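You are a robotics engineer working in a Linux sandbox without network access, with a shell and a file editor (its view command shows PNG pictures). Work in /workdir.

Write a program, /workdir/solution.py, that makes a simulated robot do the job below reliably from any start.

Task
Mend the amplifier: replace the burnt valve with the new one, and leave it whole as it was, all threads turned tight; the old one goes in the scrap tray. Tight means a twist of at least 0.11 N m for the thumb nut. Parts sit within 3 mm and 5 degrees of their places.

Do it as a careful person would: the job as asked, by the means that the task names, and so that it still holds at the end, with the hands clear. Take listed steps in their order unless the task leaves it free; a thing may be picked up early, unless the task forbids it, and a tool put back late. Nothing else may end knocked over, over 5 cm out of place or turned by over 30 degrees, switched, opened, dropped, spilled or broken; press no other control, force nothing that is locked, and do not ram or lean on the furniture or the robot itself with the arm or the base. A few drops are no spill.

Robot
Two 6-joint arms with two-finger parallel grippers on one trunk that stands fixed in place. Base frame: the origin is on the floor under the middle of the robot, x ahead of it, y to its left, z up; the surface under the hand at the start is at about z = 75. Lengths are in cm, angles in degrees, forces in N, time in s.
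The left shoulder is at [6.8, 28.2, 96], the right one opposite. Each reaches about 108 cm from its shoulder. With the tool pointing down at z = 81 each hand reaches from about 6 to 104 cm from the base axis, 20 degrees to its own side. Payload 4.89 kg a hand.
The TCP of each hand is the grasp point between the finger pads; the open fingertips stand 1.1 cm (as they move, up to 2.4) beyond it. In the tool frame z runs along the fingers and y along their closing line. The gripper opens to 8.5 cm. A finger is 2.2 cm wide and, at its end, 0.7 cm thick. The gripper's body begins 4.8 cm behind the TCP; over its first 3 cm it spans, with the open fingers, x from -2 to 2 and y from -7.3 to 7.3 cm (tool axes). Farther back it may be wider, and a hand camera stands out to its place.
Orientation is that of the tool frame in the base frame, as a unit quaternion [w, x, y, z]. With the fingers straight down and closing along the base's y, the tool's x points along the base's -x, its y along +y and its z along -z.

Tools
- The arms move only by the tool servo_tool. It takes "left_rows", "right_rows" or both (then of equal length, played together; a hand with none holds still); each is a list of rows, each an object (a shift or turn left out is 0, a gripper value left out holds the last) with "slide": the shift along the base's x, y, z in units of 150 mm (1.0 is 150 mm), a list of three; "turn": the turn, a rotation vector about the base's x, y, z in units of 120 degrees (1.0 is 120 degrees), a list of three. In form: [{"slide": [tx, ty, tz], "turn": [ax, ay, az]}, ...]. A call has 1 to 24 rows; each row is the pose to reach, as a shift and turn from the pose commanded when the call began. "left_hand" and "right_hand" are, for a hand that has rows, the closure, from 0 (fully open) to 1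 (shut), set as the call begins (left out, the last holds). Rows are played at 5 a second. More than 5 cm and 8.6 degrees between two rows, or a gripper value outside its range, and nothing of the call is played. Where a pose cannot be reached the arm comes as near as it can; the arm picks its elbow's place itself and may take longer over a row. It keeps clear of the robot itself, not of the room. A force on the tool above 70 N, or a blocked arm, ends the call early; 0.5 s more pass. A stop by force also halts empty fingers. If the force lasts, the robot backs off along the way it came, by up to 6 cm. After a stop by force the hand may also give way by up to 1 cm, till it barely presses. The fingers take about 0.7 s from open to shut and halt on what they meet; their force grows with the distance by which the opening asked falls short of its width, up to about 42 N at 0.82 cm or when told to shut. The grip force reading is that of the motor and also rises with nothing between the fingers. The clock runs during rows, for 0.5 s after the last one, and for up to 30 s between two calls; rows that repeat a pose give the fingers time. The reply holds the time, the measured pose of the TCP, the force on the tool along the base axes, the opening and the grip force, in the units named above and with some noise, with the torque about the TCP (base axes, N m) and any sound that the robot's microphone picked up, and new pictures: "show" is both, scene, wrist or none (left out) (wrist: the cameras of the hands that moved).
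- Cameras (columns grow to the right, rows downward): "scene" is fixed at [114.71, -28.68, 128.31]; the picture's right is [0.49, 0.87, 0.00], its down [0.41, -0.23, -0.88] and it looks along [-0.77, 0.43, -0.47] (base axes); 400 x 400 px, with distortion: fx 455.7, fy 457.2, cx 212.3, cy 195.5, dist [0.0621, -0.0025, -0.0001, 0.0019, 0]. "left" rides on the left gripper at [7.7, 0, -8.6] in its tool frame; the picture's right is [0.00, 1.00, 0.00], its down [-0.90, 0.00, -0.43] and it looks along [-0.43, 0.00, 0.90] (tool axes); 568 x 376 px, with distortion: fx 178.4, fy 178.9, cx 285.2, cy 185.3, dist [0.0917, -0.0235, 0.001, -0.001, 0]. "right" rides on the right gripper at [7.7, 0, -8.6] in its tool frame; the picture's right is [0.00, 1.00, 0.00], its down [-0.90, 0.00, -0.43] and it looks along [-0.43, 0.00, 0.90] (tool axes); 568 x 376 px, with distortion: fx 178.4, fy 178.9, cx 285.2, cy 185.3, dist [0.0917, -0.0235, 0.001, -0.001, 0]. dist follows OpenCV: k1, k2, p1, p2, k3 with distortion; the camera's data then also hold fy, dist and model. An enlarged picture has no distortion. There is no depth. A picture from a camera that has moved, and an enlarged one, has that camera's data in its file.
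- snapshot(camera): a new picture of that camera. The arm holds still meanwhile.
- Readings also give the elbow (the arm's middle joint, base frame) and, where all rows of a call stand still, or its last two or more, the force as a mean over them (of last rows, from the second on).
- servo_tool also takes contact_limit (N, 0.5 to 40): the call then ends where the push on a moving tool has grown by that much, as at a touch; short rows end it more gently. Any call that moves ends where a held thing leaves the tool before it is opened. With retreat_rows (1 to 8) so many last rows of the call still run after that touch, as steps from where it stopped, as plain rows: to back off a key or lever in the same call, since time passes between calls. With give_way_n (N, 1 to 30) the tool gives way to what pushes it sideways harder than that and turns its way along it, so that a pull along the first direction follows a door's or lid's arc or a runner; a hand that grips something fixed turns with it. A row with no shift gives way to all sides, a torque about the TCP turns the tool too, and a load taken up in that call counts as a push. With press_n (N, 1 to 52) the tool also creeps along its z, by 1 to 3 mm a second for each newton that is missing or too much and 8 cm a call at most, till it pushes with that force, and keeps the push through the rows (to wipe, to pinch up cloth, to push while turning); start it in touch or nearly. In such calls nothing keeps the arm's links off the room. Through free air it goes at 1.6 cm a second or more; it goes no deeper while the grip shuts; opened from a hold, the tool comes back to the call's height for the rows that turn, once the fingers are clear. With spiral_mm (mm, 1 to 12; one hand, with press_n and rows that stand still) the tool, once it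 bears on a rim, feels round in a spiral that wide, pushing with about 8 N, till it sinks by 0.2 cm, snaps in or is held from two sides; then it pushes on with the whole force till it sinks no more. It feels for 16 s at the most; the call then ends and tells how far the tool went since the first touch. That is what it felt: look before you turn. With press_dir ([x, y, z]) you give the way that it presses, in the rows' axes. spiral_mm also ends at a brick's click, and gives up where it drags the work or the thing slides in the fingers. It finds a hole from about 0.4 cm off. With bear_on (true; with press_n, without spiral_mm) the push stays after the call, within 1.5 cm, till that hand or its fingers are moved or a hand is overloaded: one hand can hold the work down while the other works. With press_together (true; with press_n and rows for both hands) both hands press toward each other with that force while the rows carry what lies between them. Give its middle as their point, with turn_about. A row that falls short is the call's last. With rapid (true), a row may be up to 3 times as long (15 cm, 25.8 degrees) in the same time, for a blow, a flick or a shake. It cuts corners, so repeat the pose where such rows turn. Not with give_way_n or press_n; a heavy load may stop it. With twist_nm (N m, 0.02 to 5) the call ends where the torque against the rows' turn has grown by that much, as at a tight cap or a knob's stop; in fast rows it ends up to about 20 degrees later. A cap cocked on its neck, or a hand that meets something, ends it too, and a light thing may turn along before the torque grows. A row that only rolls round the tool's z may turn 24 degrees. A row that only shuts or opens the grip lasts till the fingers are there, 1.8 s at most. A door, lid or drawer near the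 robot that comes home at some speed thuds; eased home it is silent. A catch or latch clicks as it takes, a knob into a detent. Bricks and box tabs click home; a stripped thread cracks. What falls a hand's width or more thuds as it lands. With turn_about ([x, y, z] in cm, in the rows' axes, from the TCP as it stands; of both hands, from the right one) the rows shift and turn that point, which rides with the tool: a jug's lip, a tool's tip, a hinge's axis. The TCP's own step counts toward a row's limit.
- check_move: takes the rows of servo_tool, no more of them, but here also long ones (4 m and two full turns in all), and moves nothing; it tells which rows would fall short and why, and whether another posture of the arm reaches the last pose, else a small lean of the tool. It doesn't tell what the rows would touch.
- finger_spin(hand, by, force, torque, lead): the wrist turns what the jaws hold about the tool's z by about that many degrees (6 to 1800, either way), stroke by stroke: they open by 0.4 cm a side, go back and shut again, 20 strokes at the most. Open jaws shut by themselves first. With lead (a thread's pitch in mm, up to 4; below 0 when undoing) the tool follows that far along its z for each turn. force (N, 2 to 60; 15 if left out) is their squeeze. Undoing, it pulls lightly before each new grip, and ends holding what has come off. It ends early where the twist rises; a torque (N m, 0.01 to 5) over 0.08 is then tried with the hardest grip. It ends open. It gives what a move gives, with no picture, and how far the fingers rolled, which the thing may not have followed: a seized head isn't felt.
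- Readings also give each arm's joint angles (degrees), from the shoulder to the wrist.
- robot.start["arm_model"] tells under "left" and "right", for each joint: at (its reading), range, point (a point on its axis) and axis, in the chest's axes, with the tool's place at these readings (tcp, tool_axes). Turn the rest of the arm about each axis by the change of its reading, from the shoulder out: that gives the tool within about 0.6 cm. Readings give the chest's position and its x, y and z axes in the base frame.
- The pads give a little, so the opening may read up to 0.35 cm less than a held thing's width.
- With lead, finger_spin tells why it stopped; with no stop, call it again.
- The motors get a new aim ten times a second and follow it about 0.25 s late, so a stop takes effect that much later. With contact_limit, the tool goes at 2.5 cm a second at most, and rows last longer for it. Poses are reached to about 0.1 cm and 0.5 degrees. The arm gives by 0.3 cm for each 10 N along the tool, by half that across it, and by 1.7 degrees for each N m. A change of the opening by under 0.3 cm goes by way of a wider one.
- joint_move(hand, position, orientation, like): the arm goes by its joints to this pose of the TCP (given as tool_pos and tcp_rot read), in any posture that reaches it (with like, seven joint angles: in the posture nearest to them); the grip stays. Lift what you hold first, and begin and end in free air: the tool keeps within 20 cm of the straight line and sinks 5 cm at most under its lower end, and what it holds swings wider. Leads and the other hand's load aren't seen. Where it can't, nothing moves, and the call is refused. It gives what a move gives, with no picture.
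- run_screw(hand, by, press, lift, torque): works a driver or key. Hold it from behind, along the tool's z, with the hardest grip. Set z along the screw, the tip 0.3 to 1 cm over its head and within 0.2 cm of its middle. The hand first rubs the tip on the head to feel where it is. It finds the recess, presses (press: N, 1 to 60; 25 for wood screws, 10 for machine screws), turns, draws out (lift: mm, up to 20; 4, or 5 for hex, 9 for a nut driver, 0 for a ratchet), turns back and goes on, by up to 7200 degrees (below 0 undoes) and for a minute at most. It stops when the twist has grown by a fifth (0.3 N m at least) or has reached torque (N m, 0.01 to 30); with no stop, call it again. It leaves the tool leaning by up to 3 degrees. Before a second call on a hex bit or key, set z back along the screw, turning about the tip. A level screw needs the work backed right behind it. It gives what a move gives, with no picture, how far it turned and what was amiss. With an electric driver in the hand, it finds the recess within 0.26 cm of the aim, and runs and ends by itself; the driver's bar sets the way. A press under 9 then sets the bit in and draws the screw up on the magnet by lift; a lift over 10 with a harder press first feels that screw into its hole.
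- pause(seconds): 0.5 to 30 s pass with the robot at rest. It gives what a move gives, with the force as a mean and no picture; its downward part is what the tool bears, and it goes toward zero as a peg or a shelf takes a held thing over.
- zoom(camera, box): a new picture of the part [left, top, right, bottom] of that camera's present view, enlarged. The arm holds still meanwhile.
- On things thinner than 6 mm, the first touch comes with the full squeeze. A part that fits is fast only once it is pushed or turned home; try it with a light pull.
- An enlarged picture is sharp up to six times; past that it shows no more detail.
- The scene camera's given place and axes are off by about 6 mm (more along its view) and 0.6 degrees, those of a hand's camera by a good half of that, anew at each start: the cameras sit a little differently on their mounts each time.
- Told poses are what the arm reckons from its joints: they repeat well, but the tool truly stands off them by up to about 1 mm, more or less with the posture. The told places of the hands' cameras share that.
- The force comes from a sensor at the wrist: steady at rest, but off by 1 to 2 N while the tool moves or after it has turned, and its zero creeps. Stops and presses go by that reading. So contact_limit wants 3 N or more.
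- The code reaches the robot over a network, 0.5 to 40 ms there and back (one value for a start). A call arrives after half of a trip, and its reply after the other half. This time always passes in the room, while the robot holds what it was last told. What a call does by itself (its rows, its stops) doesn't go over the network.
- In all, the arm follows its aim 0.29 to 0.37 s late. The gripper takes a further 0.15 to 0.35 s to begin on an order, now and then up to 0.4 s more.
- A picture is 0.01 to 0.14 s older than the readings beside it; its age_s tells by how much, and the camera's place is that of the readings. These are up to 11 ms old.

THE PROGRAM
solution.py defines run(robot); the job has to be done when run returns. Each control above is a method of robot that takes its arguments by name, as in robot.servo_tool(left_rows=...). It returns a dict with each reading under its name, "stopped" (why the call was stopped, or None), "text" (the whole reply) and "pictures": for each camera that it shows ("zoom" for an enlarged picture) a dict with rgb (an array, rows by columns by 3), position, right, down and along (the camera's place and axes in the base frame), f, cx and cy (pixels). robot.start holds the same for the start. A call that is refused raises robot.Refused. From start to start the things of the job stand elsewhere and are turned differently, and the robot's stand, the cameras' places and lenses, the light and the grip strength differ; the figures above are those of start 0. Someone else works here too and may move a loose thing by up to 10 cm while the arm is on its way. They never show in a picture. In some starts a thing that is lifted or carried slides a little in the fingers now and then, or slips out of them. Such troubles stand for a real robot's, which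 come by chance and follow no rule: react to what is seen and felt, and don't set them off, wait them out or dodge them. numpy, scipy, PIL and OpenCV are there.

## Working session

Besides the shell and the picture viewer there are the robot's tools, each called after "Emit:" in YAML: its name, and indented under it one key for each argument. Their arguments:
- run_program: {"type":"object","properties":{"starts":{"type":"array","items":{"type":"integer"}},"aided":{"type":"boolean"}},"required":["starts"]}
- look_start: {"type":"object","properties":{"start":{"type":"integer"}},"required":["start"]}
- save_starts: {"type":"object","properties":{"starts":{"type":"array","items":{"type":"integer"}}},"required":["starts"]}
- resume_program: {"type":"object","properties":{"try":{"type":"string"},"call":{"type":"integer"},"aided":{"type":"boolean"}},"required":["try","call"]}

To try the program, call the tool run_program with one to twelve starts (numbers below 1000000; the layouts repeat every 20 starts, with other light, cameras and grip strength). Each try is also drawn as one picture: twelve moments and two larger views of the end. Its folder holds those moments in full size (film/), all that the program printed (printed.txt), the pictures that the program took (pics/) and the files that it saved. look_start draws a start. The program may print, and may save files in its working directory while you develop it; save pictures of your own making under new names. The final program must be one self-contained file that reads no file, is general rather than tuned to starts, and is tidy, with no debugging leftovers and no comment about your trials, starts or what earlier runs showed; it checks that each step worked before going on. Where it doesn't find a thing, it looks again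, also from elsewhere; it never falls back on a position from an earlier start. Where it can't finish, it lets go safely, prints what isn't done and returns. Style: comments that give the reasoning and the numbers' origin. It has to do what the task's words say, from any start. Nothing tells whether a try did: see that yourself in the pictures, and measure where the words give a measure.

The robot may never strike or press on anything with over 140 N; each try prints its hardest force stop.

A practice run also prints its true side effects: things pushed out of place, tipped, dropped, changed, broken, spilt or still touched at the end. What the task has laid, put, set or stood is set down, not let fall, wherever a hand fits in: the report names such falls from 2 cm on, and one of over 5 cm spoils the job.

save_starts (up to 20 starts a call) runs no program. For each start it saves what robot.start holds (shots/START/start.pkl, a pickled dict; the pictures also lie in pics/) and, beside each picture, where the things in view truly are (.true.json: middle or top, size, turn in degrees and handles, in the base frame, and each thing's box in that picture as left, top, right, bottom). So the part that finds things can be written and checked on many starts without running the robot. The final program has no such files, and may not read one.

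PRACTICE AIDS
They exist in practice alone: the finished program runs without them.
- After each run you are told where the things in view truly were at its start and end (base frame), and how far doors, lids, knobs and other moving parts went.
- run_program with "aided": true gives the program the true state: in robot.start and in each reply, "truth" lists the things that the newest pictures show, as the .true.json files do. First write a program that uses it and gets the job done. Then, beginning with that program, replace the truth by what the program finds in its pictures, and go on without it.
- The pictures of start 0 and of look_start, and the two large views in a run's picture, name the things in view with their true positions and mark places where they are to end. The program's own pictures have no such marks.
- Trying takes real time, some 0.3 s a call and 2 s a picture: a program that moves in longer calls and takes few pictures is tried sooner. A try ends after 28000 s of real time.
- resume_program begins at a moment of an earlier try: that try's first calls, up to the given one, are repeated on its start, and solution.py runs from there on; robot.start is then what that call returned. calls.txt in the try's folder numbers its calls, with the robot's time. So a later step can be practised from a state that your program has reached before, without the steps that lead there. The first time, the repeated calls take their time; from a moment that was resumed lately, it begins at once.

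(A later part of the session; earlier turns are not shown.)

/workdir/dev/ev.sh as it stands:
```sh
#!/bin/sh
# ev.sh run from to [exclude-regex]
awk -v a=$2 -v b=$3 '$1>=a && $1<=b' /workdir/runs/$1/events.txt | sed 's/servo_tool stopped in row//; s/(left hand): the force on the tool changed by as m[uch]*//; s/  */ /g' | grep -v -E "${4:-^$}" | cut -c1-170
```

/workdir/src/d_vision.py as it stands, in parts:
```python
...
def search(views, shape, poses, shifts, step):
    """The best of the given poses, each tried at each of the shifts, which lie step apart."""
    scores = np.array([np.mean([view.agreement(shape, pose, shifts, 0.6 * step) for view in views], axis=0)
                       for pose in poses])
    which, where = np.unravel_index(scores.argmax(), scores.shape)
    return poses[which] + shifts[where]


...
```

Emit:
run_program:
  starts: [100,101,102,103,104,105,110,111]
  aided: true

```text
start 100: the program ran to its end; ended at 1611 s after 744 calls; force stops 0; side effects: none; picture: runs/025_start100/film.png
truly, at the start (base frame, cm): valve guard middle [61.0, 13.0, 87.2], turned -90.0 degrees; new valve middle [58.7, 28.4, 77.8], turned -166.0 degrees; power valve middle [61.0, 17.4, 83.1], turned -90.0 degrees; power valve middle [61.0, 8.6, 83.1], turned -90.0 degrees; screening can middle [61.0, 13.0, 82.7], turned -90.0 degrees; thumb nut middle [61.0, 21.5, 88.7], turned -90.0 degrees; thumb nut middle [61.0, 4.5, 88.7], turned -90.0 degrees; burnt valve middle [61.0, 13.0, 82.2], turned -90.0 degrees; scrap top [65.0, -7.0, 75.4], turned -90.0 degrees; scrap tray middle [65.0, -7.0, 76.4], turned -90.0 degrees; valve holder middle [65.0, 30.0, 76.2], turned -90.0 degrees; amplifier middle [64.0, 13.0, 81.9], turned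 -90.0 degrees; guitar pick middle [76.9, -6.9, 75.1], turned -90.0 degrees; tin lid middle [80.0, 1.0, 77.8], turned -90.0 degrees; marker middle [75.8, 34.8, 75.7], turned -86.0 degrees; pick tin middle [80.0, 1.0, 76.5], turned -90.0 degrees
truly, at the end (base frame, cm): valve guard middle [61.6, 13.1, 87.7], turned -84.0 degrees; new valve middle [51.3, 36.0, 76.1], turned -31.0 degrees; power valve middle [61.0, 17.4, 83.1], turned -90.0 degrees; power valve middle [61.0, 8.6, 83.1], turned -90.0 degrees; screening can middle [61.0, 13.0, 82.7], turned -90.0 degrees; thumb nut middle [60.0, 38.0, 75.7], turned 95.0 degrees; thumb nut middle [56.6, 12.9, 75.7], turned -121.0 degrees; burnt valve middle [61.0, 13.0, 82.2], turned -90.0 degrees; scrap top [65.0, -7.0, 75.4], turned -90.0 degrees; amplifier middle [64.0, 13.0, 81.9], turned -90.0 degrees; valve holder middle [65.2, 30.0, 76.2], turned -91.0 degrees; scrap tray middle [65.0, -7.0, 76.4], turned -90.0 degrees; battery middle [80.0, 15.0, 75.7], turned -104.0 degrees; tin lid middle [80.0, 1.0, 77.8], turned -90.0 degrees; battery middle [81.0, 18.3, 75.7], turned -82.0 degrees; pick tin middle [80.0, 1.0, 76.5], turned -90.0 degrees
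truly, parts that move: charger switch turns from -12 (shut) to 12 (open) degrees: -12 at the start, -12 to -12 on the way, -12 at the end; second spring contact slides from 0 (shut) to 4 (open) mm: -0 at the start, -0 to -0 on the way, -0 at the end; first spring contact slides from 0 (shut) to 4 (open) mm: -0 at the start, -0 to -0 on the way, -0 at the end; copy button slides from 0 (shut) to 2 (open) mm: -0 at the start, -0 to -0 on the way, -0 at the end; dock switch turns from -12 (shut) to 12 (open) degrees: -12 at the start, -12 to -12 on the way, -12 at the end
the left nut slipped out of the fingers; trying again
the left nut did not come down where it should; trying again
the left nut did not come down where it should; trying again
the left nut did not come down where it should; trying again
the left nut did not come down where it should; trying again
the left nut did not come down where it should; trying again
the left nut slipped out of the fingers; trying again
the left nut slipped out of the fingers; trying again
the left nut slipped out of the fingers; trying again
the right nut slipped out of the fingers; trying again
the right nut slipped out of the fingers; trying again
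the hand met something on its way down; trying again
the hand met something on its way down; trying again
the hand met something on its way down; trying again
the hand met something on its way down; trying again
the hand met something on its way down; trying again
the hand met something on its way down; trying again
the hand met something on its way down; trying again
the hand met something on its way down; trying again
the hand met something on its way down; trying again

start 101: the program ran to its end; ended at 795 s after 223 calls; force stops 0; side effects: none; picture: runs/025_start101/film.png
truly, at the start (base frame, cm): valve guard middle [66.0, 8.0, 87.2], turned -90.0 degrees; new valve middle [64.0, 32.0, 77.8], turned -64.0 degrees; power valve middle [66.0, 12.4, 83.1], turned -90.0 degrees; power valve middle [66.0, 3.6, 83.1], turned -90.0 degrees; screening can middle [66.0, 8.0, 82.7], turned -90.0 degrees; thumb nut middle [66.0, 16.5, 88.7], turned -90.0 degrees; thumb nut middle [66.0, -0.5, 88.7], turned -90.0 degrees; burnt valve middle [66.0, 8.0, 82.2], turned -90.0 degrees; scrap top [70.0, -12.0, 75.4], turned -90.0 degrees; scrap tray middle [70.0, -12.0, 76.4], turned -90.0 degrees; valve holder middle [70.0, 25.0, 76.2], turned -90.0 degrees; amplifier middle [69.0, 8.0, 81.9], turned -90.0 degrees; guitar pick middle [81.9, -11.9, 75.1], turned -90.0 degrees; tin lid middle [85.0, -4.0, 77.8], turned -90.0 degrees; guitar pick middle [86.3, -16.5, 75.1], turned -40.0 degrees; marker middle [80.8, 29.8, 75.7], turned -86.0 degrees
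truly, at the end (base frame, cm): valve guard middle [60.3, 8.1, 75.7], turned -89.0 degrees; new valve middle [64.0, 32.0, 77.8], turned -64.0 degrees; power valve middle [66.0, 12.4, 83.1], turned -90.0 degrees; power valve middle [66.0, 3.6, 83.1], turned -90.0 degrees; screening can middle [66.0, 8.0, 82.8], turned -93.0 degrees; thumb nut middle [60.1, 24.0, 75.7], turned -13.0 degrees; thumb nut middle [72.1, 35.0, 75.7], turned 45.0 degrees; burnt valve middle [66.1, 8.0, 82.2], turned -90.0 degrees; scrap top [70.0, -12.0, 75.4], turned -90.0 degrees; amplifier middle [69.0, 8.0, 81.9], turned -90.0 degrees; valve holder middle [70.0, 25.0, 76.2], turned -90.0 degrees; scrap tray middle [70.0, -12.0, 76.4], turned -90.0 degrees; battery middle [85.0, 10.0, 75.7], turned -104.0 degrees; tin lid middle [85.0, -4.0, 77.8], turned -90.0 degrees; battery middle [86.0, 13.3, 75.7], turned -82.0 degrees; pick tin middle [85.0, -4.0, 76.5], turned -90.0 degrees
truly, parts that move: charger switch turns from -12 (shut) to 12 (open) degrees: -12 at the start, -12 to -12 on the way, -12 at the end; second spring contact slides from 0 (shut) to 4 (open) mm: -0 at the start, -0 to -0 on the way, -0 at the end; first spring contact slides from 0 (shut) to 4 (open) mm: -0 at the start, -0 to -0 on the way, -0 at the end; copy button slides from 0 (shut) to 2 (open) mm: -0 at the start, -0 to -0 on the way, -0 at the end
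the guard slipped out of the fingers; trying again
the hand met something on its way down; trying again
the hand met something on its way down; trying again
the hand met something on its way down; trying again
the hand met something on its way down; trying again
the hand met something on its way down; trying again
the hand met something on its way down; trying again
the hand met something on its way down; trying again
the hand met something on its way down; trying again
the hand met something on its way down; trying again

start 102: the program ran to its end; ended at 1575 s after 747 calls; force stops 0; side effects: none; picture: runs/025_start102/film.png
truly, at the start (base frame, cm): valve guard middle [76.0, 8.0, 87.2], turned -90.0 degrees; new valve middle [69.0, 26.0, 77.8], turned -72.0 degrees; power valve middle [76.0, 12.4, 83.1], turned -90.0 degrees; power valve middle [76.0, 3.6, 83.1], turned -90.0 degrees; screening can middle [76.0, 8.0, 82.7], turned -90.0 degrees; thumb nut middle [76.0, 16.5, 88.7], turned -90.0 degrees; thumb nut middle [76.0, -0.5, 88.7], turned -90.0 degrees; burnt valve middle [76.0, 8.0, 82.2], turned -90.0 degrees; scrap top [80.0, -12.0, 75.4], turned -90.0 degrees; valve holder middle [80.0, 25.0, 76.2], turned -90.0 degrees; scrap tray middle [80.0, -12.0, 76.4], turned -90.0 degrees; amplifier middle [79.0, 8.0, 81.9], turned -90.0 degrees
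truly, at the end (base frame, cm): valve guard middle [74.1, 49.9, 75.7], turned -90.0 degrees; new valve middle [69.1, -15.0, 77.8], turned -104.0 degrees; power valve middle [76.0, 12.4, 83.1], turned -90.0 degrees; power valve middle [76.0, 3.6, 83.1], turned -90.0 degrees; screening can middle [69.0, -7.1, 78.5], turned 133.0 degrees; thumb nut middle [75.0, 32.9, 75.7], turned 46.0 degrees; thumb nut middle [82.0, 38.0, 75.7], turned 46.0 degrees; burnt valve middle [80.0, -12.3, 76.5], turned 135.0 degrees; scrap top [80.0, -12.0, 75.4], turned -90.0 degrees; scrap tray middle [80.0, -12.0, 76.4], turned -90.0 degrees; amplifier middle [79.0, 8.0, 81.9], turned -90.0 degrees; guitar pick middle [91.9, -11.9, 75.1], turned -90.0 degrees; tin lid middle [95.0, -4.0, 77.8], turned -90.0 degrees; guitar pick middle [96.3, -16.5, 75.1], turned -40.0 degrees; pick tin middle [95.0, -4.0, 76.5], turned -90.0 degrees; guitar pick middle [100.9, -12.2, 75.1], turned 10.0 degrees
truly, parts that move: charger switch turns from -12 (shut) to 12 (open) degrees: -12 at the start, -12 to -12 on the way, -12 at the end; second spring contact slides from 0 (shut) to 4 (open) mm: -0 at the start, -0 to -0 on the way, -0 at the end; first spring contact slides from 0 (shut) to 4 (open) mm: -0 at the start, -0 to -0 on the way, -0 at the end; copy button slides from 0 (shut) to 2 (open) mm: -0 at the start, -0 to -0 on the way, -0 at the end; dock switch turns from -12 (shut) to 12 (open) degrees: -12 at the start, -12 to -12 on the way, -12 at the end
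the can slipped out of the fingers; trying again
the can slipped out of the fingers; trying again
the can slipped out of the fingers; trying again
the can slipped out of the fingers; trying again
the can slipped out of the fingers; trying again
the new valve slipped out of the fingers; trying again
the new valve slipped out of the fingers; trying again
the new valve did not come down where it should; trying again
the new valve slipped out of the fingers; trying again

start 103: the program ran to its end; ended at 2027 s after 980 calls; force stops 0; side effects: none; picture: runs/025_start103/film.png
truly, at the start (base frame, cm): valve guard middle [71.0, 18.0, 87.2], turned -90.0 degrees; new valve middle [65.7, 35.2, 77.8], turned -170.0 degrees; power valve middle [71.0, 22.4, 83.1], turned -90.0 degrees; power valve middle [71.0, 13.6, 83.1], turned -90.0 degrees; screening can middle [71.0, 18.0, 82.7], turned -90.0 degrees; thumb nut middle [71.0, 26.5, 88.7], turned -90.0 degrees; thumb nut middle [71.0, 9.5, 88.7], turned -90.0 degrees; burnt valve middle [71.0, 18.0, 82.2], turned -90.0 degrees; scrap top [75.0, -2.0, 75.4], turned -90.0 degrees; scrap tray middle [75.0, -2.0, 76.4], turned -90.0 degrees; amplifier middle [74.0, 18.0, 81.9], turned -90.0 degrees
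truly, at the end (base frame, cm): valve guard middle [68.1, 60.1, 75.7], turned -90.0 degrees; new valve middle [72.0, -11.1, 76.0], turned -150.0 degrees; power valve middle [71.0, 22.4, 83.1], turned -90.0 degrees; power valve middle [71.0, 13.6, 83.1], turned -90.0 degrees; screening can middle [78.1, 59.1, 78.5], turned -84.0 degrees; thumb nut middle [70.0, 43.0, 75.7], turned 64.0 degrees; thumb nut middle [77.1, 47.9, 75.7], turned 44.0 degrees; burnt valve middle [74.9, -2.2, 76.5], turned 91.0 degrees; scrap top [75.0, -2.0, 75.4], turned -90.0 degrees; scrap tray middle [75.0, -2.0, 76.4], turned -90.0 degrees; guitar pick middle [86.9, -1.9, 75.1], turned -90.0 degrees; guitar pick middle [91.3, -6.5, 75.1], turned -40.0 degrees; tin lid middle [90.0, 6.0, 77.8], turned -90.0 degrees; pick tin middle [90.0, 6.0, 76.5], turned -90.0 degrees; amplifier middle [74.0, 18.0, 81.9], turned -90.0 degrees; carafe middle [108.0, -4.0, 87.5], turned -90.0 degrees
truly, parts that move: charger switch turns from -12 (shut) to 12 (open) degrees: -12 at the start, -12 to -12 on the way, -12 at the end; second spring contact slides from 0 (shut) to 4 (open) mm: -0 at the start, -0 to -0 on the way, -0 at the end; first spring contact slides from 0 (shut) to 4 (open) mm: -0 at the start, -0 to -0 on the way, -0 at the end; copy button slides from 0 (shut) to 2 (open) mm: -0 at the start, -0 to -0 on the way, -0 at the end; dock switch turns from -12 (shut) to 12 (open) degrees: -12 at the start, -12 to -12 on the way, -12 at the end; top drawer unit drawer slides from 0 (shut) to 405 (open) mm: 0 at the start, 0 to 0 on the way, 0 at the end
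the new valve slipped out of the fingers; trying again
the new valve slipped out of the fingers; trying again
the new valve slipped out of the fingers; trying again
the new valve slipped out of the fingers; trying again
the new valve is not where it was; trying again
the new valve is not where it was; trying again
the new valve is not where it was; trying again
the new valve is not where it was; trying again
the new valve is not where it was; trying again
the new valve is not where it was; trying again
the new valve is not where it was; trying again
the new valve is not where it was; trying again
the new valve is not where it was; trying again

start 104: the program ran to its end; ended at 1370 s after 615 calls; force stops 0; side effects: none; picture: runs/025_start104/film.png
truly, at the start (base frame, cm): valve guard middle [61.0, 13.0, 87.2], turned -90.0 degrees; new valve middle [61.5, 40.4, 77.8], turned -11.0 degrees; power valve middle [61.0, 17.4, 83.1], turned -90.0 degrees; power valve middle [61.0, 8.6, 83.1], turned -90.0 degrees; screening can middle [61.0, 13.0, 82.7], turned -90.0 degrees; thumb nut middle [61.0, 21.5, 88.7], turned -90.0 degrees; thumb nut middle [61.0, 4.5, 88.7], turned -90.0 degrees; burnt valve middle [61.0, 13.0, 82.2], turned -90.0 degrees; scrap top [61.0, -4.2, 75.4], turned 164.0 degrees; valve holder middle [65.0, 30.0, 76.2], turned -90.0 degrees; scrap tray middle [61.0, -4.2, 76.4], turned 164.0 degrees; amplifier middle [64.0, 13.0, 81.9], turned -90.0 degrees
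truly, at the end (base frame, cm): valve guard middle [61.0, 12.8, 87.2], turned -90.0 degrees; new valve middle [61.5, 40.4, 77.8], turned -11.0 degrees; power valve middle [61.0, 17.3, 83.1], turned -90.0 degrees; power valve middle [61.0, 8.5, 83.1], turned -90.0 degrees; screening can middle [61.0, 12.9, 82.7], turned -90.0 degrees; thumb nut middle [61.3, 24.2, 75.7], turned 70.0 degrees; thumb nut middle [15.4, 5.1, 5.3], turned -44.0 degrees; burnt valve middle [61.0, 12.9, 82.2], turned -90.0 degrees; scrap top [61.0, -4.2, 75.4], turned 164.0 degrees; valve holder middle [65.0, 30.0, 76.2], turned -90.0 degrees; amplifier middle [64.0, 12.9, 81.9], turned -90.0 degrees; marker middle [75.8, 34.9, 75.7], turned -86.0 degrees; charger switch middle [80.7, 28.6, 78.0], turned to -12.0 degrees (shut -12.0, open 12.0); battery middle [81.0, 18.3, 75.7], turned -82.0 degrees; battery middle [80.0, 15.0, 75.7], turned -104.0 degrees; battery charger middle [84.2, 26.0, 76.5], turned -90.0 degrees
truly, parts that move: charger switch turns from -12 (shut) to 12 (open) degrees: -12 at the start, -12 to -12 on the way, -12 at the end; second spring contact slides from 0 (shut) to 4 (open) mm: -0 at the start, -0 to -0 on the way, -0 at the end; first spring contact slides from 0 (shut) to 4 (open) mm: -0 at the start, -0 to -0 on the way, -0 at the end; copy button slides from 0 (shut) to 2 (open) mm: -0 at the start, -0 to -0 on the way, -0 at the end; dock switch turns from -12 (shut) to 12 (open) degrees: -12 at the start, -12 to -12 on the way, -12 at the end
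the left nut slipped out of the fingers; trying again
the hand met something on its way down; trying again
the hand met something on its way down; trying again
the hand met something on its way down; trying again
the hand met something on its way down; trying again
the hand met something on its way down; trying again
the hand met something on its way down; trying again
the hand met something on its way down; trying again
the hand met something on its way down; trying again
the hand met something on its way down; trying again
the right nut slipped out of the fingers; trying again
the right nut slipped out of the fingers; trying again
the right nut slipped out of the fingers; trying again
the right nut lies the other way round; trying again
the right nut slipped out of the fingers; trying again
the right nut slipped out of the fingers; trying again
the hand met something on its way down; trying again
the hand met something on its way down; trying again
the hand met something on its way down; trying again
the hand met something on its way down; trying again
the hand met something on its way down; trying again
the hand met something on its way down; trying again
the hand met something on its way down; trying again
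the hand met something on its way down; trying again
the hand met something on its way down; trying again

start 105: the program ran to its end; ended at 963 s after 348 calls; force stops 0; side effects: va scrap was pushed out of place; va amp was pushed out of place; picture: runs/025_start105/film.png
truly, at the start (base frame, cm): valve guard middle [66.0, 13.0, 87.2], turned -90.0 degrees; new valve middle [59.6, 0.6, 77.8], turned 40.0 degrees; power valve middle [66.0, 17.4, 83.1], turned -90.0 degrees; power valve middle [66.0, 8.6, 83.1], turned -90.0 degrees; screening can middle [66.0, 13.0, 82.7], turned -90.0 degrees; thumb nut middle [66.0, 21.5, 88.7], turned -90.0 degrees; thumb nut middle [66.0, 4.5, 88.7], turned -90.0 degrees; burnt valve middle [66.0, 13.0, 82.2], turned -90.0 degrees; scrap top [70.0, -7.0, 75.4], turned -90.0 degrees; valve holder middle [70.0, 30.0, 76.2], turned -90.0 degrees; amplifier middle [69.0, 13.0, 81.9], turned -90.0 degrees; marker middle [80.8, 34.8, 75.7], turned -86.0 degrees; drive middle [86.8, 44.0, 80.8], turned -90.0 degrees; charger switch middle [85.7, 28.6, 78.0], turned to -12.0 degrees (shut -12.0, open 12.0); scrap tray middle [70.0, -7.0, 76.4], turned -90.0 degrees; drive middle [91.0, 44.0, 80.8], turned -90.0 degrees
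truly, at the end (base frame, cm): valve guard middle [58.5, 18.2, 75.7], turned -103.0 degrees; new valve middle [59.6, 0.6, 77.8], turned 40.0 degrees; power valve middle [65.0, 4.7, 83.1], turned -46.0 degrees; power valve middle [71.1, -1.6, 83.1], turned -46.0 degrees; screening can middle [68.1, 1.6, 82.7], turned -46.0 degrees; thumb nut middle [61.0, 32.9, 75.7], turned 60.0 degrees; thumb nut middle [66.0, 40.0, 75.7], turned 45.0 degrees; burnt valve middle [68.1, 1.6, 82.2], turned -46.0 degrees; scrap top [72.6, -13.4, 75.4], turned -84.0 degrees; valve holder middle [70.0, 30.0, 76.2], turned -90.0 degrees; amplifier middle [70.2, 3.6, 81.9], turned -46.0 degrees; battery middle [85.0, 15.0, 75.7], turned -104.0 degrees; marker middle [80.8, 34.8, 75.7], turned -86.0 degrees; battery middle [86.0, 18.3, 75.7], turned -82.0 degrees; charger switch middle [85.7, 28.6, 78.0], turned to -12.0 degrees (shut -12.0, open 12.0); tin lid middle [85.7, 1.1, 77.8], turned -91.0 degrees
truly, parts that move: charger switch turns from -12 (shut) to 12 (open) degrees: -12 at the start, -12 to -12 on the way, -12 at the end; second spring contact slides from 0 (shut) to 4 (open) mm: -0 at the start, -0 to -0 on the way, -0 at the end; first spring contact slides from 0 (shut) to 4 (open) mm: -0 at the start, -0 to -0 on the way, -0 at the end; copy button slides from 0 (shut) to 2 (open) mm: -0 at the start, -0 to -0 on the way, -0 at the end; dock switch turns from -12 (shut) to 12 (open) degrees: -12 at the start, -12 to -12 on the way, -12 at the end; top drawer unit drawer slides from 0 (shut) to 405 (open) mm: 0 at the start, 0 to 0 on the way, 0 at the end
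the guard slipped out of the fingers; trying again
the guard slipped out of the fingers; trying again
the guard slipped out of the fingers; trying again
the hand met something on its way down; trying again
the hand met something on its way down; trying again
the hand met something on its way down; trying again
the hand met something on its way down; trying again
the hand met something on its way down; trying again
the hand met something on its way down; trying again
the hand met something on its way down; trying again
the hand met something on its way down; trying again
the hand met something on its way down; trying again

start 110: the program ran to its end; ended at 1570 s after 703 calls; force stops 0; side effects: va can on the floor; picture: runs/025_start110/film.png
truly, at the start (base frame, cm): valve guard middle [71.0, 13.0, 87.2], turned -90.0 degrees; new valve middle [72.2, 36.6, 77.8], turned -133.0 degrees; power valve middle [71.0, 17.4, 83.1], turned -90.0 degrees; power valve middle [71.0, 8.6, 83.1], turned -90.0 degrees; screening can middle [71.0, 13.0, 82.7], turned -90.0 degrees; thumb nut middle [71.0, 21.5, 88.7], turned -90.0 degrees; thumb nut middle [71.0, 4.5, 88.7], turned -90.0 degrees; burnt valve middle [71.0, 13.0, 82.2], turned -90.0 degrees; scrap top [69.2, -4.3, 75.4], turned -17.0 degrees; scrap tray middle [69.2, -4.3, 76.4], turned -17.0 degrees
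truly, at the end (base frame, cm): valve guard middle [76.0, 53.1, 75.7], turned -90.0 degrees; new valve middle [66.0, 52.0, 77.8], turned -96.0 degrees; power valve middle [71.0, 17.4, 83.1], turned -90.0 degrees; power valve middle [71.0, 8.6, 83.1], turned -90.0 degrees; screening can middle [25.3, 12.9, 1.5], turned -90.0 degrees; thumb nut middle [66.0, 31.0, 75.7], turned 75.0 degrees; thumb nut middle [66.0, 43.0, 75.7], turned 43.0 degrees; burnt valve middle [68.9, -3.5, 76.4], turned -91.0 degrees; scrap top [69.2, -4.3, 75.4], turned -17.0 degrees; pen middle [85.9, 55.4, 75.4], turned -93.0 degrees; valve holder middle [75.0, 30.0, 76.2], turned -90.0 degrees; drive middle [91.8, 44.0, 80.8], turned -90.0 degrees; marker middle [85.8, 34.9, 75.7], turned -86.0 degrees; drive middle [96.0, 44.0, 80.8], turned -90.0 degrees; drive dock middle [95.3, 60.0, 77.7], turned -90.0 degrees; drive rack middle [96.0, 44.0, 76.5], turned -90.0 degrees
truly, parts that move: charger switch turns from -12 (shut) to 12 (open) degrees: -12 at the start, -12 to -12 on the way, -12 at the end; second spring contact slides from 0 (shut) to 4 (open) mm: -0 at the start, -0 to -0 on the way, -0 at the end; first spring contact slides from 0 (shut) to 4 (open) mm: -0 at the start, -0 to -0 on the way, -0 at the end; dock switch turns from -12 (shut) to 12 (open) degrees: -12 at the start, -12 to -12 on the way, -12 at the end; copy button slides from 0 (shut) to 2 (open) mm: -0 at the start, -0 to -0 on the way, -0 at the end
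the can slipped out of the fingers; trying again
the hand met something on its way down; trying again
the can is not where it was; trying again
the new valve slipped out of the fingers; trying again
the new valve slipped out of the fingers; trying again
the new valve slipped out of the fingers; trying again

start 111: the program ran to its end; ended at 1863 s after 948 calls; force stops 0; side effects: none; picture: runs/025_start111/film.png
truly, at the start (base frame, cm): valve guard middle [76.0, 13.0, 87.2], turned -90.0 degrees; new valve middle [66.9, 21.3, 77.8], turned 157.0 degrees; power valve middle [76.0, 17.4, 83.1], turned -90.0 degrees; power valve middle [76.0, 8.6, 83.1], turned -90.0 degrees; screening can middle [76.0, 13.0, 82.7], turned -90.0 degrees; thumb nut middle [76.0, 21.5, 88.7], turned -90.0 degrees; thumb nut middle [76.0, 4.5, 88.7], turned -90.0 degrees; burnt valve middle [76.0, 13.0, 82.2], turned -90.0 degrees; scrap top [75.2, -5.0, 75.4], turned -19.0 degrees
truly, at the end (base frame, cm): valve guard middle [82.1, 55.0, 75.7], turned -90.0 degrees; new valve middle [70.3, -15.0, 76.0], turned -75.0 degrees; power valve middle [76.0, 17.4, 83.1], turned -90.0 degrees; power valve middle [76.0, 8.6, 83.1], turned -90.0 degrees; screening can middle [72.1, 48.0, 78.5], turned -90.0 degrees; thumb nut middle [71.0, 32.9, 75.7], turned 61.0 degrees; thumb nut middle [76.1, 39.9, 75.7], turned 46.0 degrees; burnt valve middle [75.7, -5.7, 76.4], turned 136.0 degrees; scrap top [75.2, -5.0, 75.4], turned -19.0 degrees; scrap tray middle [75.2, -5.0, 76.4], turned -19.0 degrees; guitar pick middle [91.9, -6.9, 75.1], turned -90.0 degrees; amplifier middle [79.0, 13.0, 81.9], turned -90.0 degrees; guitar pick middle [96.3, -11.5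, 75.1], turned -40.0 degrees; tin lid middle [95.0, 1.0, 77.8], turned -90.0 degrees; pick tin middle [95.0, 1.0, 76.5], turned -90.0 degrees; battery middle [95.0, 15.0, 75.7], turned -104.0 degrees
truly, parts that move: charger switch turns from -12 (shut) to 12 (open) degrees: -12 at the start, -12 to -12 on the way, -12 at the end; second spring contact slides from 0 (shut) to 4 (open) mm: -0 at the start, -0 to -0 on the way, -0 at the end; first spring contact slides from 0 (shut) to 4 (open) mm: -0 at the start, -0 to -0 on the way, -0 at the end; dock switch turns from -12 (shut) to 12 (open) degrees: -12 at the start, -12 to -12 on the way, -12 at the end; copy button slides from 0 (shut) to 2 (open) mm: -0 at the start, -0 to -0 on the way, -0 at the end
the guard slipped out of the fingers; trying again
the new valve slipped out of the fingers; trying again
the new valve would not stand up; trying again
the new valve would not stand up; trying again
the new valve would not stand up; trying again
the new valve would not stand up; trying again
the new valve is not where it was; trying again
the new valve is not where it was; trying again
the new valve would not stand up; trying again
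the new valve is not where it was; trying again
the new valve is not where it was; trying again
```

```bash
cd /workdir; cat > dev/gym.py <<'EOF'
import sys,glob,re
for pat in sys.argv[1:]:
  for f in sorted(glob.glob(f'/workdir/runs/{pat}*/events.txt')):
    print('==',f.split('/')[-2]); on=False; out=[]; lastn=-1
    for l in open(f):
        l=re.sub(' +',' ',l).strip(); w=l.split()
        if 'DROP' in l:
            if out: print('  '+' | '.join(out))
            out=[f"{w[0]} {l[l.index('DROP')+5:l.index(' from')]} uv{l.split('uv')[-1]}"]; on=True
        elif on and ('GYM' in l or 'STEP' in l): out.append(' '.join(w[2:])); print('  '+' | '.join(out)); out=[]; on=False
        elif on and '= True' in l and 'tray' not in l and 'amplif' not in l:
            m=re.search(r'\[(\S+) (\S+) (\S+) .* ERR [a-z ]+(\[.*\]) tilt (.*)',l); out.append(f'{w[0]} found {float(m[1]):.0f},{float(m[2]):.0f},{float(m[3])-75:.1f} e{m[4]} {m[5]}' if m else 'found?')
        elif on and '= False' in l: out.append('no')
        elif on and 'RAISED' in l and w[0]!=lastn and 'slipped' not in l:
            lastn=w[0]; out.append(' '.join(l.split('RAISED')[1].split()[-4:]))
        elif on and w[2]=='park' and 'RAISED' not in l: out.append('park')
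    if out: print('  '+' | '.join(out))
EOF
python dev/gym.py 025 | cut -c1-520
```

```text
== 025_start100
  132 left nut uv [-3. 15. 6.8] | 176 found 50,22,1.5 e[-0. -0.04 0.07] 180.0/180 | park | down where it should | park | down where it should | park | down where it should | park | down where it should | park | down where it should | park | park | park | GYM left nut ok setbacks 6
  299 left nut uv [-1. 25. 6.9] | 319 found 58,41,1.5 e[ 0.03 -0.03 0.07] 180.0/180 | park | park | park | GYM left nut ok setbacks 1
  395 left nut uv [ 0. 14.5 14. ] | 439 found 56,34,1.2 e[-0.05 -0.02 0.06] 90.3/90 | park | park | park | GYM left nut ok setbacks 1
  514 left nut uv [-1. 23.6 6.8] | 534 found 59,38,0.1 e[ 0.03 -0.03 0.11] 0.0/0 | park | GYM left nut ok setbacks 1
  622 right nut uv [-6.4 24. 5.5] | 642 found 55,42,0.0 e[ 0.03 -0.02 0.08] 0.0/0 | park | GYM right nut ok setbacks 1
  678 right nut uv [-2.9 -5.5 15.3] | 698 found 57,13,1.5 e[0.05 0.04 0.11] 180.0/180 | on its way down | on its way down | on its way down | on its way down | on its way down | on its way down | on its way down | on its way down | on its way down | GYM right nut FAILED too many setbacks
== 025_start101
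  157 guard uv [-4.5 0.1 15.4] | 178 found 60,8,-0.0 e[-0.01 0.02 0.04] 0.0/0 | on its way down | on its way down | on its way down | on its way down | on its way down | on its way down | on its way down | on its way down | on its way down | GYM guard FAILED too many setbacks
== 025_start102
  176 can uv [-6. -0. 2.2] | 197 found 70,8,0.1 e[ 0. -0.02 0.1 ] 0.0/0 | park | GYM can ok setbacks 1
  233 can uv [-6. -0.1 6.7] | 254 found 70,8,0.1 e[-0.02 0.01 0.13] 0.0/0 | park | GYM can ok setbacks 1
  291 can uv [-6. -0. 6.7] | 312 found 70,8,0.1 e[-0.02 0. 0.12] 0.0/0 | park | GYM can ok setbacks 1
  347 can uv [-5.9 0. 11.2] | 368 found 65,7,1.7 e[-0.01 0.03 0.11] 90.9/91 | park | park | GYM can ok setbacks 1
  424 can uv [-5.9 -0. 2.2] | 445 found 70,8,0.1 e[0.03 0.05 0.09] 0.0/0 | park | GYM can ok setbacks 1
  554 new valve uv [-1.4 -0. 6.3] | 575 found 73,7,1.3 e[-0. 0.02 0.15] 90.5/90 | park | park | GYM new valve ok setbacks 1
  628 new valve uv [-4.5 0.1 6.2] | 649 found 68,9,1.1 e[0. 0.03 0.23] 85.7/90 | park | park | GYM new valve ok setbacks 1
  705 new valve uv [-6.2 15.2 1.5] | down where it should | 728 found 70,24,0.2 e[-0.04 0.02 0.3 ] 0.0/0 | park | GYM new valve ok setbacks 2
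== 025_start103
  226 new valve uv [-7.6 0. 6.3] | 246 found 59,21,1.2 e[-0. -0.03 0.02] 96.8/96 | park | park | park | GYM new valve ok setbacks 1
  324 new valve uv [-4.4 0. 6.3] | 344 found 65,18,-0.0 e[ 0.03 -0.02 0.02] 0.0/0 | park | GYM new valve ok setbacks 1
  380 new valve uv [-7.8 -9. 1.5] | 401 found 64,6,-0.0 e[-0.05 -0.06 0.03] 0.0/0 | park | GYM new valve ok setbacks 1
  433 new valve uv [-7.5 0.1 6.3] | 453 found 62,18,1.0 e[-0.02 -0.11 -0.09] 89.0/90 | park | park | not where it was | 513 found 71,-8,1.0 e[-0.01 -0.13 -0.06] 90.2/90 | park | park | park | not where it was | 584 found 71,-9,0.9 e[ 0.05 -0.06 -0.06] 88.9/90 | park | park | not where it was | 642 found 71,-9,0.9 e[ 0.04 -0.12 -0.01] 87.6/90 | park | park | not where it was | 697 found 71,-9,0.9 e[-0. -0.03 -0.04] 88.6/90 | park | park | not where it was | 755 found 71,-9,0.8 e[-0.03 -0.04 -0.05] 88.0/90 | park | p
== 025_start104
  134 left nut uv [-4.1 12.7 10.6] | 154 found 61,25,1.2 e[0.09 0.09 0.26] 109.3/180 | on its way down | on its way down | on its way down | on its way down | on its way down | on its way down | on its way down | on its way down | on its way down | GYM left nut FAILED too many setbacks
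  233 right nut uv [-7.6 -8.6 15.4] | 254 found 52,4,-0.0 e[ 0.05 -0.03 -0.01] 0.0/0 | park | GYM right nut ok setbacks 1
  292 right nut uv [-7.6 -1. 15.4] | 312 found 53,13,-0.1 e[ 0.07 0.05 -0.06] 0.0/0 | park | GYM right nut ok setbacks 1
  349 right nut uv [-5.5 -3. 15.4] | no | 377 found 48,15,1.1 e[ 0.07 -0.02 0.01] 90.4/90 | park | the other way round | park | park | GYM right nut ok setbacks 2
  463 right nut uv [-9.1 12.6 5.4] | 483 found 52,28,-0.1 e[-0.01 0.06 -0.03] 0.0/0 | park | GYM right nut ok setbacks 1
  520 right nut uv [-0.9 -7.7 15.3] | 565 found 61,24,1.3 e[ 0.1 0.02 -0.1 ] 180.0/180 | on its way down | on its way down | on its way down | on its way down | on its way down | on its way down | on its way down | on its way down | on its way down | GYM right nut FAILED too many setbacks
== 025_start105
  155 guard uv [-8.5 8.5 15.4] | 175 found 58,21,0.1 e[-0.04 -0.02 0.11] 0.0/0 | park | GYM guard ok setbacks 1
  248 guard uv [-3.1 3. 15.4] | 268 found 59,18,-1.1 e[ 0.06 0.01 -1.01] 7.2/180 | on its way down | on its way down | on its way down | on its way down | on its way down | on its way down | on its way down | on its way down | on its way down | GYM guard FAILED too many setbacks
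== 025_start110
  171 can uv [-9. -0. 7.] | no | no | no | no | no | no | no | no | no | no | no | no | 335 found 100,23,1.0 e[71.25 10.41 75. ] 81.6/90 | on its way down | not where it was | 365 found 93,23,1.5 e[71.21 10.47 75.57] 81.2/90 | the can needs it | GYM can FAILED the arm does not reach where the can needs it
  434 new valve uv [-6.2 23.4 3. ] | no | no | no | no | 510 found 65,37,0.8 e[ 0.01 -0.04 -0.11] 86.4/90 | park | park | park | GYM new valve ok setbacks 1
  584 new valve uv [-9. -0. 2.9] | 605 found 62,13,0.0 e[ 0.03 -0. 0.06] 0.0/0 | park | GYM new valve ok setbacks 1
  643 new valve uv [-7.9 9.6 3. ] | 663 found 63,25,0.9 e[ 0. 0.04 -0.18] 89.3/90 | park | park | GYM new valve ok setbacks 1
== 025_start111
  254 new valve uv [-4.5 -0. 6.2] | 274 found 66,13,1.0 e[ 0.12 0.05 -0.06] 88.2/90 | park | park | park | park | park | park | park | park | park | park | park | park | park | park | park | park | park | park | park | park | park | park | park | not where it was | no | no | no | no | 717 found 74,-13,3.2 e[-0.42 0.11 0.57] 122.7/90 | not where it was | 743 found 74,-14,1.0 e[ 0.03 -0.04 -0.06] 89.2/90 | park | park | park | park | park | park | park | not where it was | 885 found 68,-16,0.9 e[ 0.11 -0.09 -0.01] 88
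```

```bash
cd /workdir; sh dev/ev.sh 025_start105 248 350 'best|fit |withdraw|take RAISED' | cut -c1-150 | head -50; echo; sh dev/ev.sh 025_start100 132 240 'best|fit |withdraw|take RAISED|park RAISED' | cut -c1-150 | head -60
```

```text
 248 774.2 DROP guard from [62.86 15.99 90.45 y0.2 t0.1] uv [-3.1 3. 15.4]
 249 775.8 ! servo_tool ['heard: thud'] pos [58.37, 20.6, 93.22] F [0.5, 0.0, -0.7] T 0.0 w 5.43
 250 777.0 carry RAISED the guard slipped out of the fingers
 250 777.0 park RAISED the guard slipped out of the fingers
 252 779.2 take guard
 252 779.2 find guard
 260 789.2 scan 1.0s [58.83 18.08 75.07 y-9.8 t0.0] [57.83 14.58 75.07 y-9.8 t0.0] [59.33 21.08 75.07 y-14.8 t0.0]
 260 789.2 inspect guard [58.83 18.08 75.07 y-9.8 t0.0]
 268 799.1 = True [58.65 18.19 73.94 y-12.6 t7.2] ERR guard [ 0.06 0.01 -1.01] tilt 7.2/180
 268 799.1 = [58.36 18.25 76.32 y77.4 t172.8]
 271 811.0 glance guard
 272 811.0 = [58.60 18.24 73.94 y-12.7 t7.2] ERR guard [ 0.01 0.06 -1.01] tilt 7.2/180
 274 814.0 ! 6 [] pos [58.3, 18.32, 77.36] F [1.0, 0.2, 0.6] T -0.04 w 5.85
 276 817.4 take guard
 276 817.4 = [58.31 18.31 76.35 y-102.7 t172.8]
 280 829.0 glance guard
 281 829.0 = [58.60 18.14 73.94 y-12.6 t7.2] ERR guard [ 0.01 -0.04 -1.01] tilt 7.2/180
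 283 832.0 ! 6 [] pos [58.37, 18.2, 77.41] F [-0.2, 0.2, 0.9] T -0.02 w 5.85
 285 835.6 take guard
 285 835.6 = [58.31 18.21 76.32 y77.4 t172.8]
 289 847.2 glance guard
 290 847.2 = [58.62 18.26 73.94 y-12.7 t7.2] ERR guard [ 0.03 0.08 -1.01] tilt 7.2/180
 292 850.2 ! 6 [] pos [58.33, 18.33, 77.36] F [0.4, -0.1, 1.3] T 0.0 w 5.85
 294 853.8 take guard
 294 853.8 = [58.33 18.32 76.35 y-102.7 t172.8]
 298 865.4 glance guard
 299 865.4 = [58.61 18.15 73.94 y-12.6 t7.2] ERR guard [ 0.02 -0.03 -1.01] tilt 7.2/180
 301 868.4 ! 6 [] pos [58.33, 18.26, 77.39] F [-0.2, -0.5, 1.5] T 0.02 w 5.85
 303 872.0 take guard
 303 872.0 = [58.31 18.22 76.32 y77.4 t172.8]
 307 883.6 glance guard
 308 883.6 = [58.62 18.25 73.94 y-12.7 t7.2] ERR guard [ 0.03 0.07 -1.01] tilt 7.2/180
 310 886.7 ! 6 [] pos [58.39, 18.36, 77.36] F [0.5, 0.1, 0.9] T 0.0 w 5.85
 312 890.3 take guard
 312 890.3 = [58.33 18.32 76.34 y-102.8 t172.8]
 316 901.9 glance guard
 317 901.9 = [58.62 18.14 73.94 y-12.6 t7.2] ERR guard [ 0.03 -0.04 -1.01] tilt 7.2/180
 319 904.9 ! 6 [] pos [58.38, 18.24, 77.38] F [0.3, 0.1, 1.3] T -0.03 w 5.85
 321 908.5 take guard
 321 908.5 = [58.33 18.21 76.32 y77.4 t172.8]
 325 920.1 glance guard
 326 920.1 = [58.62 18.23 73.94 y-12.7 t7.2] ERR guard [ 0.03 0.05 -1.01] tilt 7.2/180
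 328 923.1 ! 6 [] pos [58.37, 18.33, 77.37] F [0.3, -0.1, 1.5] T -0.02 w 5.85
 330 926.7 take guard
 330 926.7 = [58.33 18.30 76.34 y-102.7 t172.8]
 334 938.3 glance guard
 335 938.3 = [58.61 18.15 73.94 y-12.6 t7.2] ERR guard [ 0.02 -0.03 -1.01] tilt 7.2/180
 337 941.3 ! 6 [] pos [58.33, 18.22, 77.38] F [0.3, 0.1, 1.1] T -0.01 w 5.85
 339 944.9 take guard
 339 944.9 = [58.31 18.21 76.32 y77.4 t172.8]

 132 404.9 DROP left nut from [57.98 27.94 81.87 y-45.0 t0.3] uv [-3. 15. 6.8]
 134 407.6 carry RAISED the left nut slipped out of the fingers
 136 410.7 take left nut
 136 410.7 find left nut
 144 420.3 scan 0.1s 
 144 420.3 scan 0.1s 
 144 420.3 survey 
 168 453.7 scan 0.4s [50.01 21.27 75.06 y0.0 t0.0] [50.91 33.74 76.13 y144.0 t90.0] [50.31 20.97 75.06 y0.0 t0.0] [51.88 20.37 76.13 y156.0 t90.0] [51
 168 453.7 inspect left nut [50.01 21.27 75.06 y0.0 t0.0]
 176 465.4 = True [49.70 21.66 76.51 y-173.2 t180.0] ERR left nut [-0. -0.04 0.07] tilt 180.0/180
 176 465.4 = [49.94 20.77 77.84 y-75.0 t150.0]
 180 479.4 glance left nut
 181 479.4 = [49.66 21.77 76.51 y-173.2 t180.0] ERR left nut [-0.04 0.07 0.07] tilt 180.0/180
 183 482.3 glance left nut
 184 482.3 = [49.64 21.77 76.51 y-173.2 t180.0] ERR left nut [-0.06 0.07 0.07] tilt 180.0/180
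 187 485.9 check_hold 
 187 485.9 = held [-0.13 -0.00 1.63 y97.3 t29.8] slant 150.2 ERR left nut [-0.05 0.06 0.05] tilt 180.0/180
 187 485.9 park left nut
 187 485.9 = [52.92 42.97 77.05 y-0.0 t119.8]
 187 485.9 carry [52.92 42.97 77.05 y-0.0 t119.8]
 190 494.1 set_down [52.92 42.97 77.05 y-0.0 t119.8]
 193 498.8 set_down RAISED the left nut did not come down where it should
 196 503.9 check_hold 
 196 503.9 = held [-0.13 -0.00 1.63 y97.3 t29.8] slant 150.2 ERR left nut [-0.04 0.05 -0.07] tilt 89.8/90
 196 503.9 park left nut
 196 503.9 = [53.92 46.97 77.05 y-0.0 t119.8]
 196 503.9 carry [53.92 46.97 77.05 y-0.0 t119.8]
 198 507.4 set_down [53.92 46.97 77.05 y-0.0 t119.8]
 201 512.3 set_down RAISED the left nut did not come down where it should
 204 517.4 check_hold 
 204 517.4 = held [-0.13 -0.00 1.63 y97.3 t29.8] slant 150.2 ERR left nut [ 0.03 -0. -0.16] tilt 90.1/90
 204 517.4 park left nut
 204 517.4 = [53.99 39.51 77.05 y-15.0 t119.8]
 204 517.4 carry [53.99 39.51 77.05 y-15.0 t119.8]
 207 522.7 set_down [53.99 39.51 77.05 y-15.0 t119.8]
 210 528.0 set_down RAISED the left nut did not come down where it should
 213 533.0 check_hold 
 213 533.0 = held [-0.13 -0.00 1.63 y97.3 t29.8] slant 150.2 ERR left nut [ 0.03 0.05 -0.09] tilt 90.1/90
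 213 533.0 park left nut
 213 533.0 = [53.99 52.51 77.05 y-15.0 t119.8]
 213 533.0 carry [53.99 52.51 77.05 y-15.0 t119.8]
 216 538.3 set_down [53.99 52.51 77.05 y-15.0 t119.8]
 219 544.2 set_down RAISED the left nut did not come down where it should
 222 549.1 check_hold 
 222 549.1 = held [-0.13 -0.00 1.63 y97.3 t29.8] slant 150.2 ERR left nut [ 0.02 -0. -0.13] tilt 90.1/90
 222 549.1 park left nut
 222 549.1 = [53.92 57.97 77.05 y-0.0 t119.8]
 222 549.1 carry [53.92 57.97 77.05 y-0.0 t119.8]
 225 554.6 set_down [53.92 57.97 77.05 y-0.0 t119.8]
 228 560.1 set_down RAISED the left nut did not come down where it should
 231 565.0 check_hold 
 231 565.0 = held [-0.13 -0.00 1.63 y97.3 t29.8] slant 150.2 ERR left nut [ 0.04 0.05 -0.1 ] tilt 90.1/90
 231 565.0 park left nut
 231 565.0 = [54.92 62.97 77.05 y-0.0 t119.8]
 231 565.0 carry [54.92 62.97 77.05 y-0.0 t119.8]
 234 570.0 set_down [54.92 62.97 77.05 y-0.0 t119.8]
 237 577.7 ! 12 [] pos [54.95, 63.0, 77.16] F [0.4, 0.0, 0.9] T 0.0 w 2.2
 239 581.4 take left nut
 239 581.4 = [57.94 62.97 77.86 y-0.4 t150.0]
```

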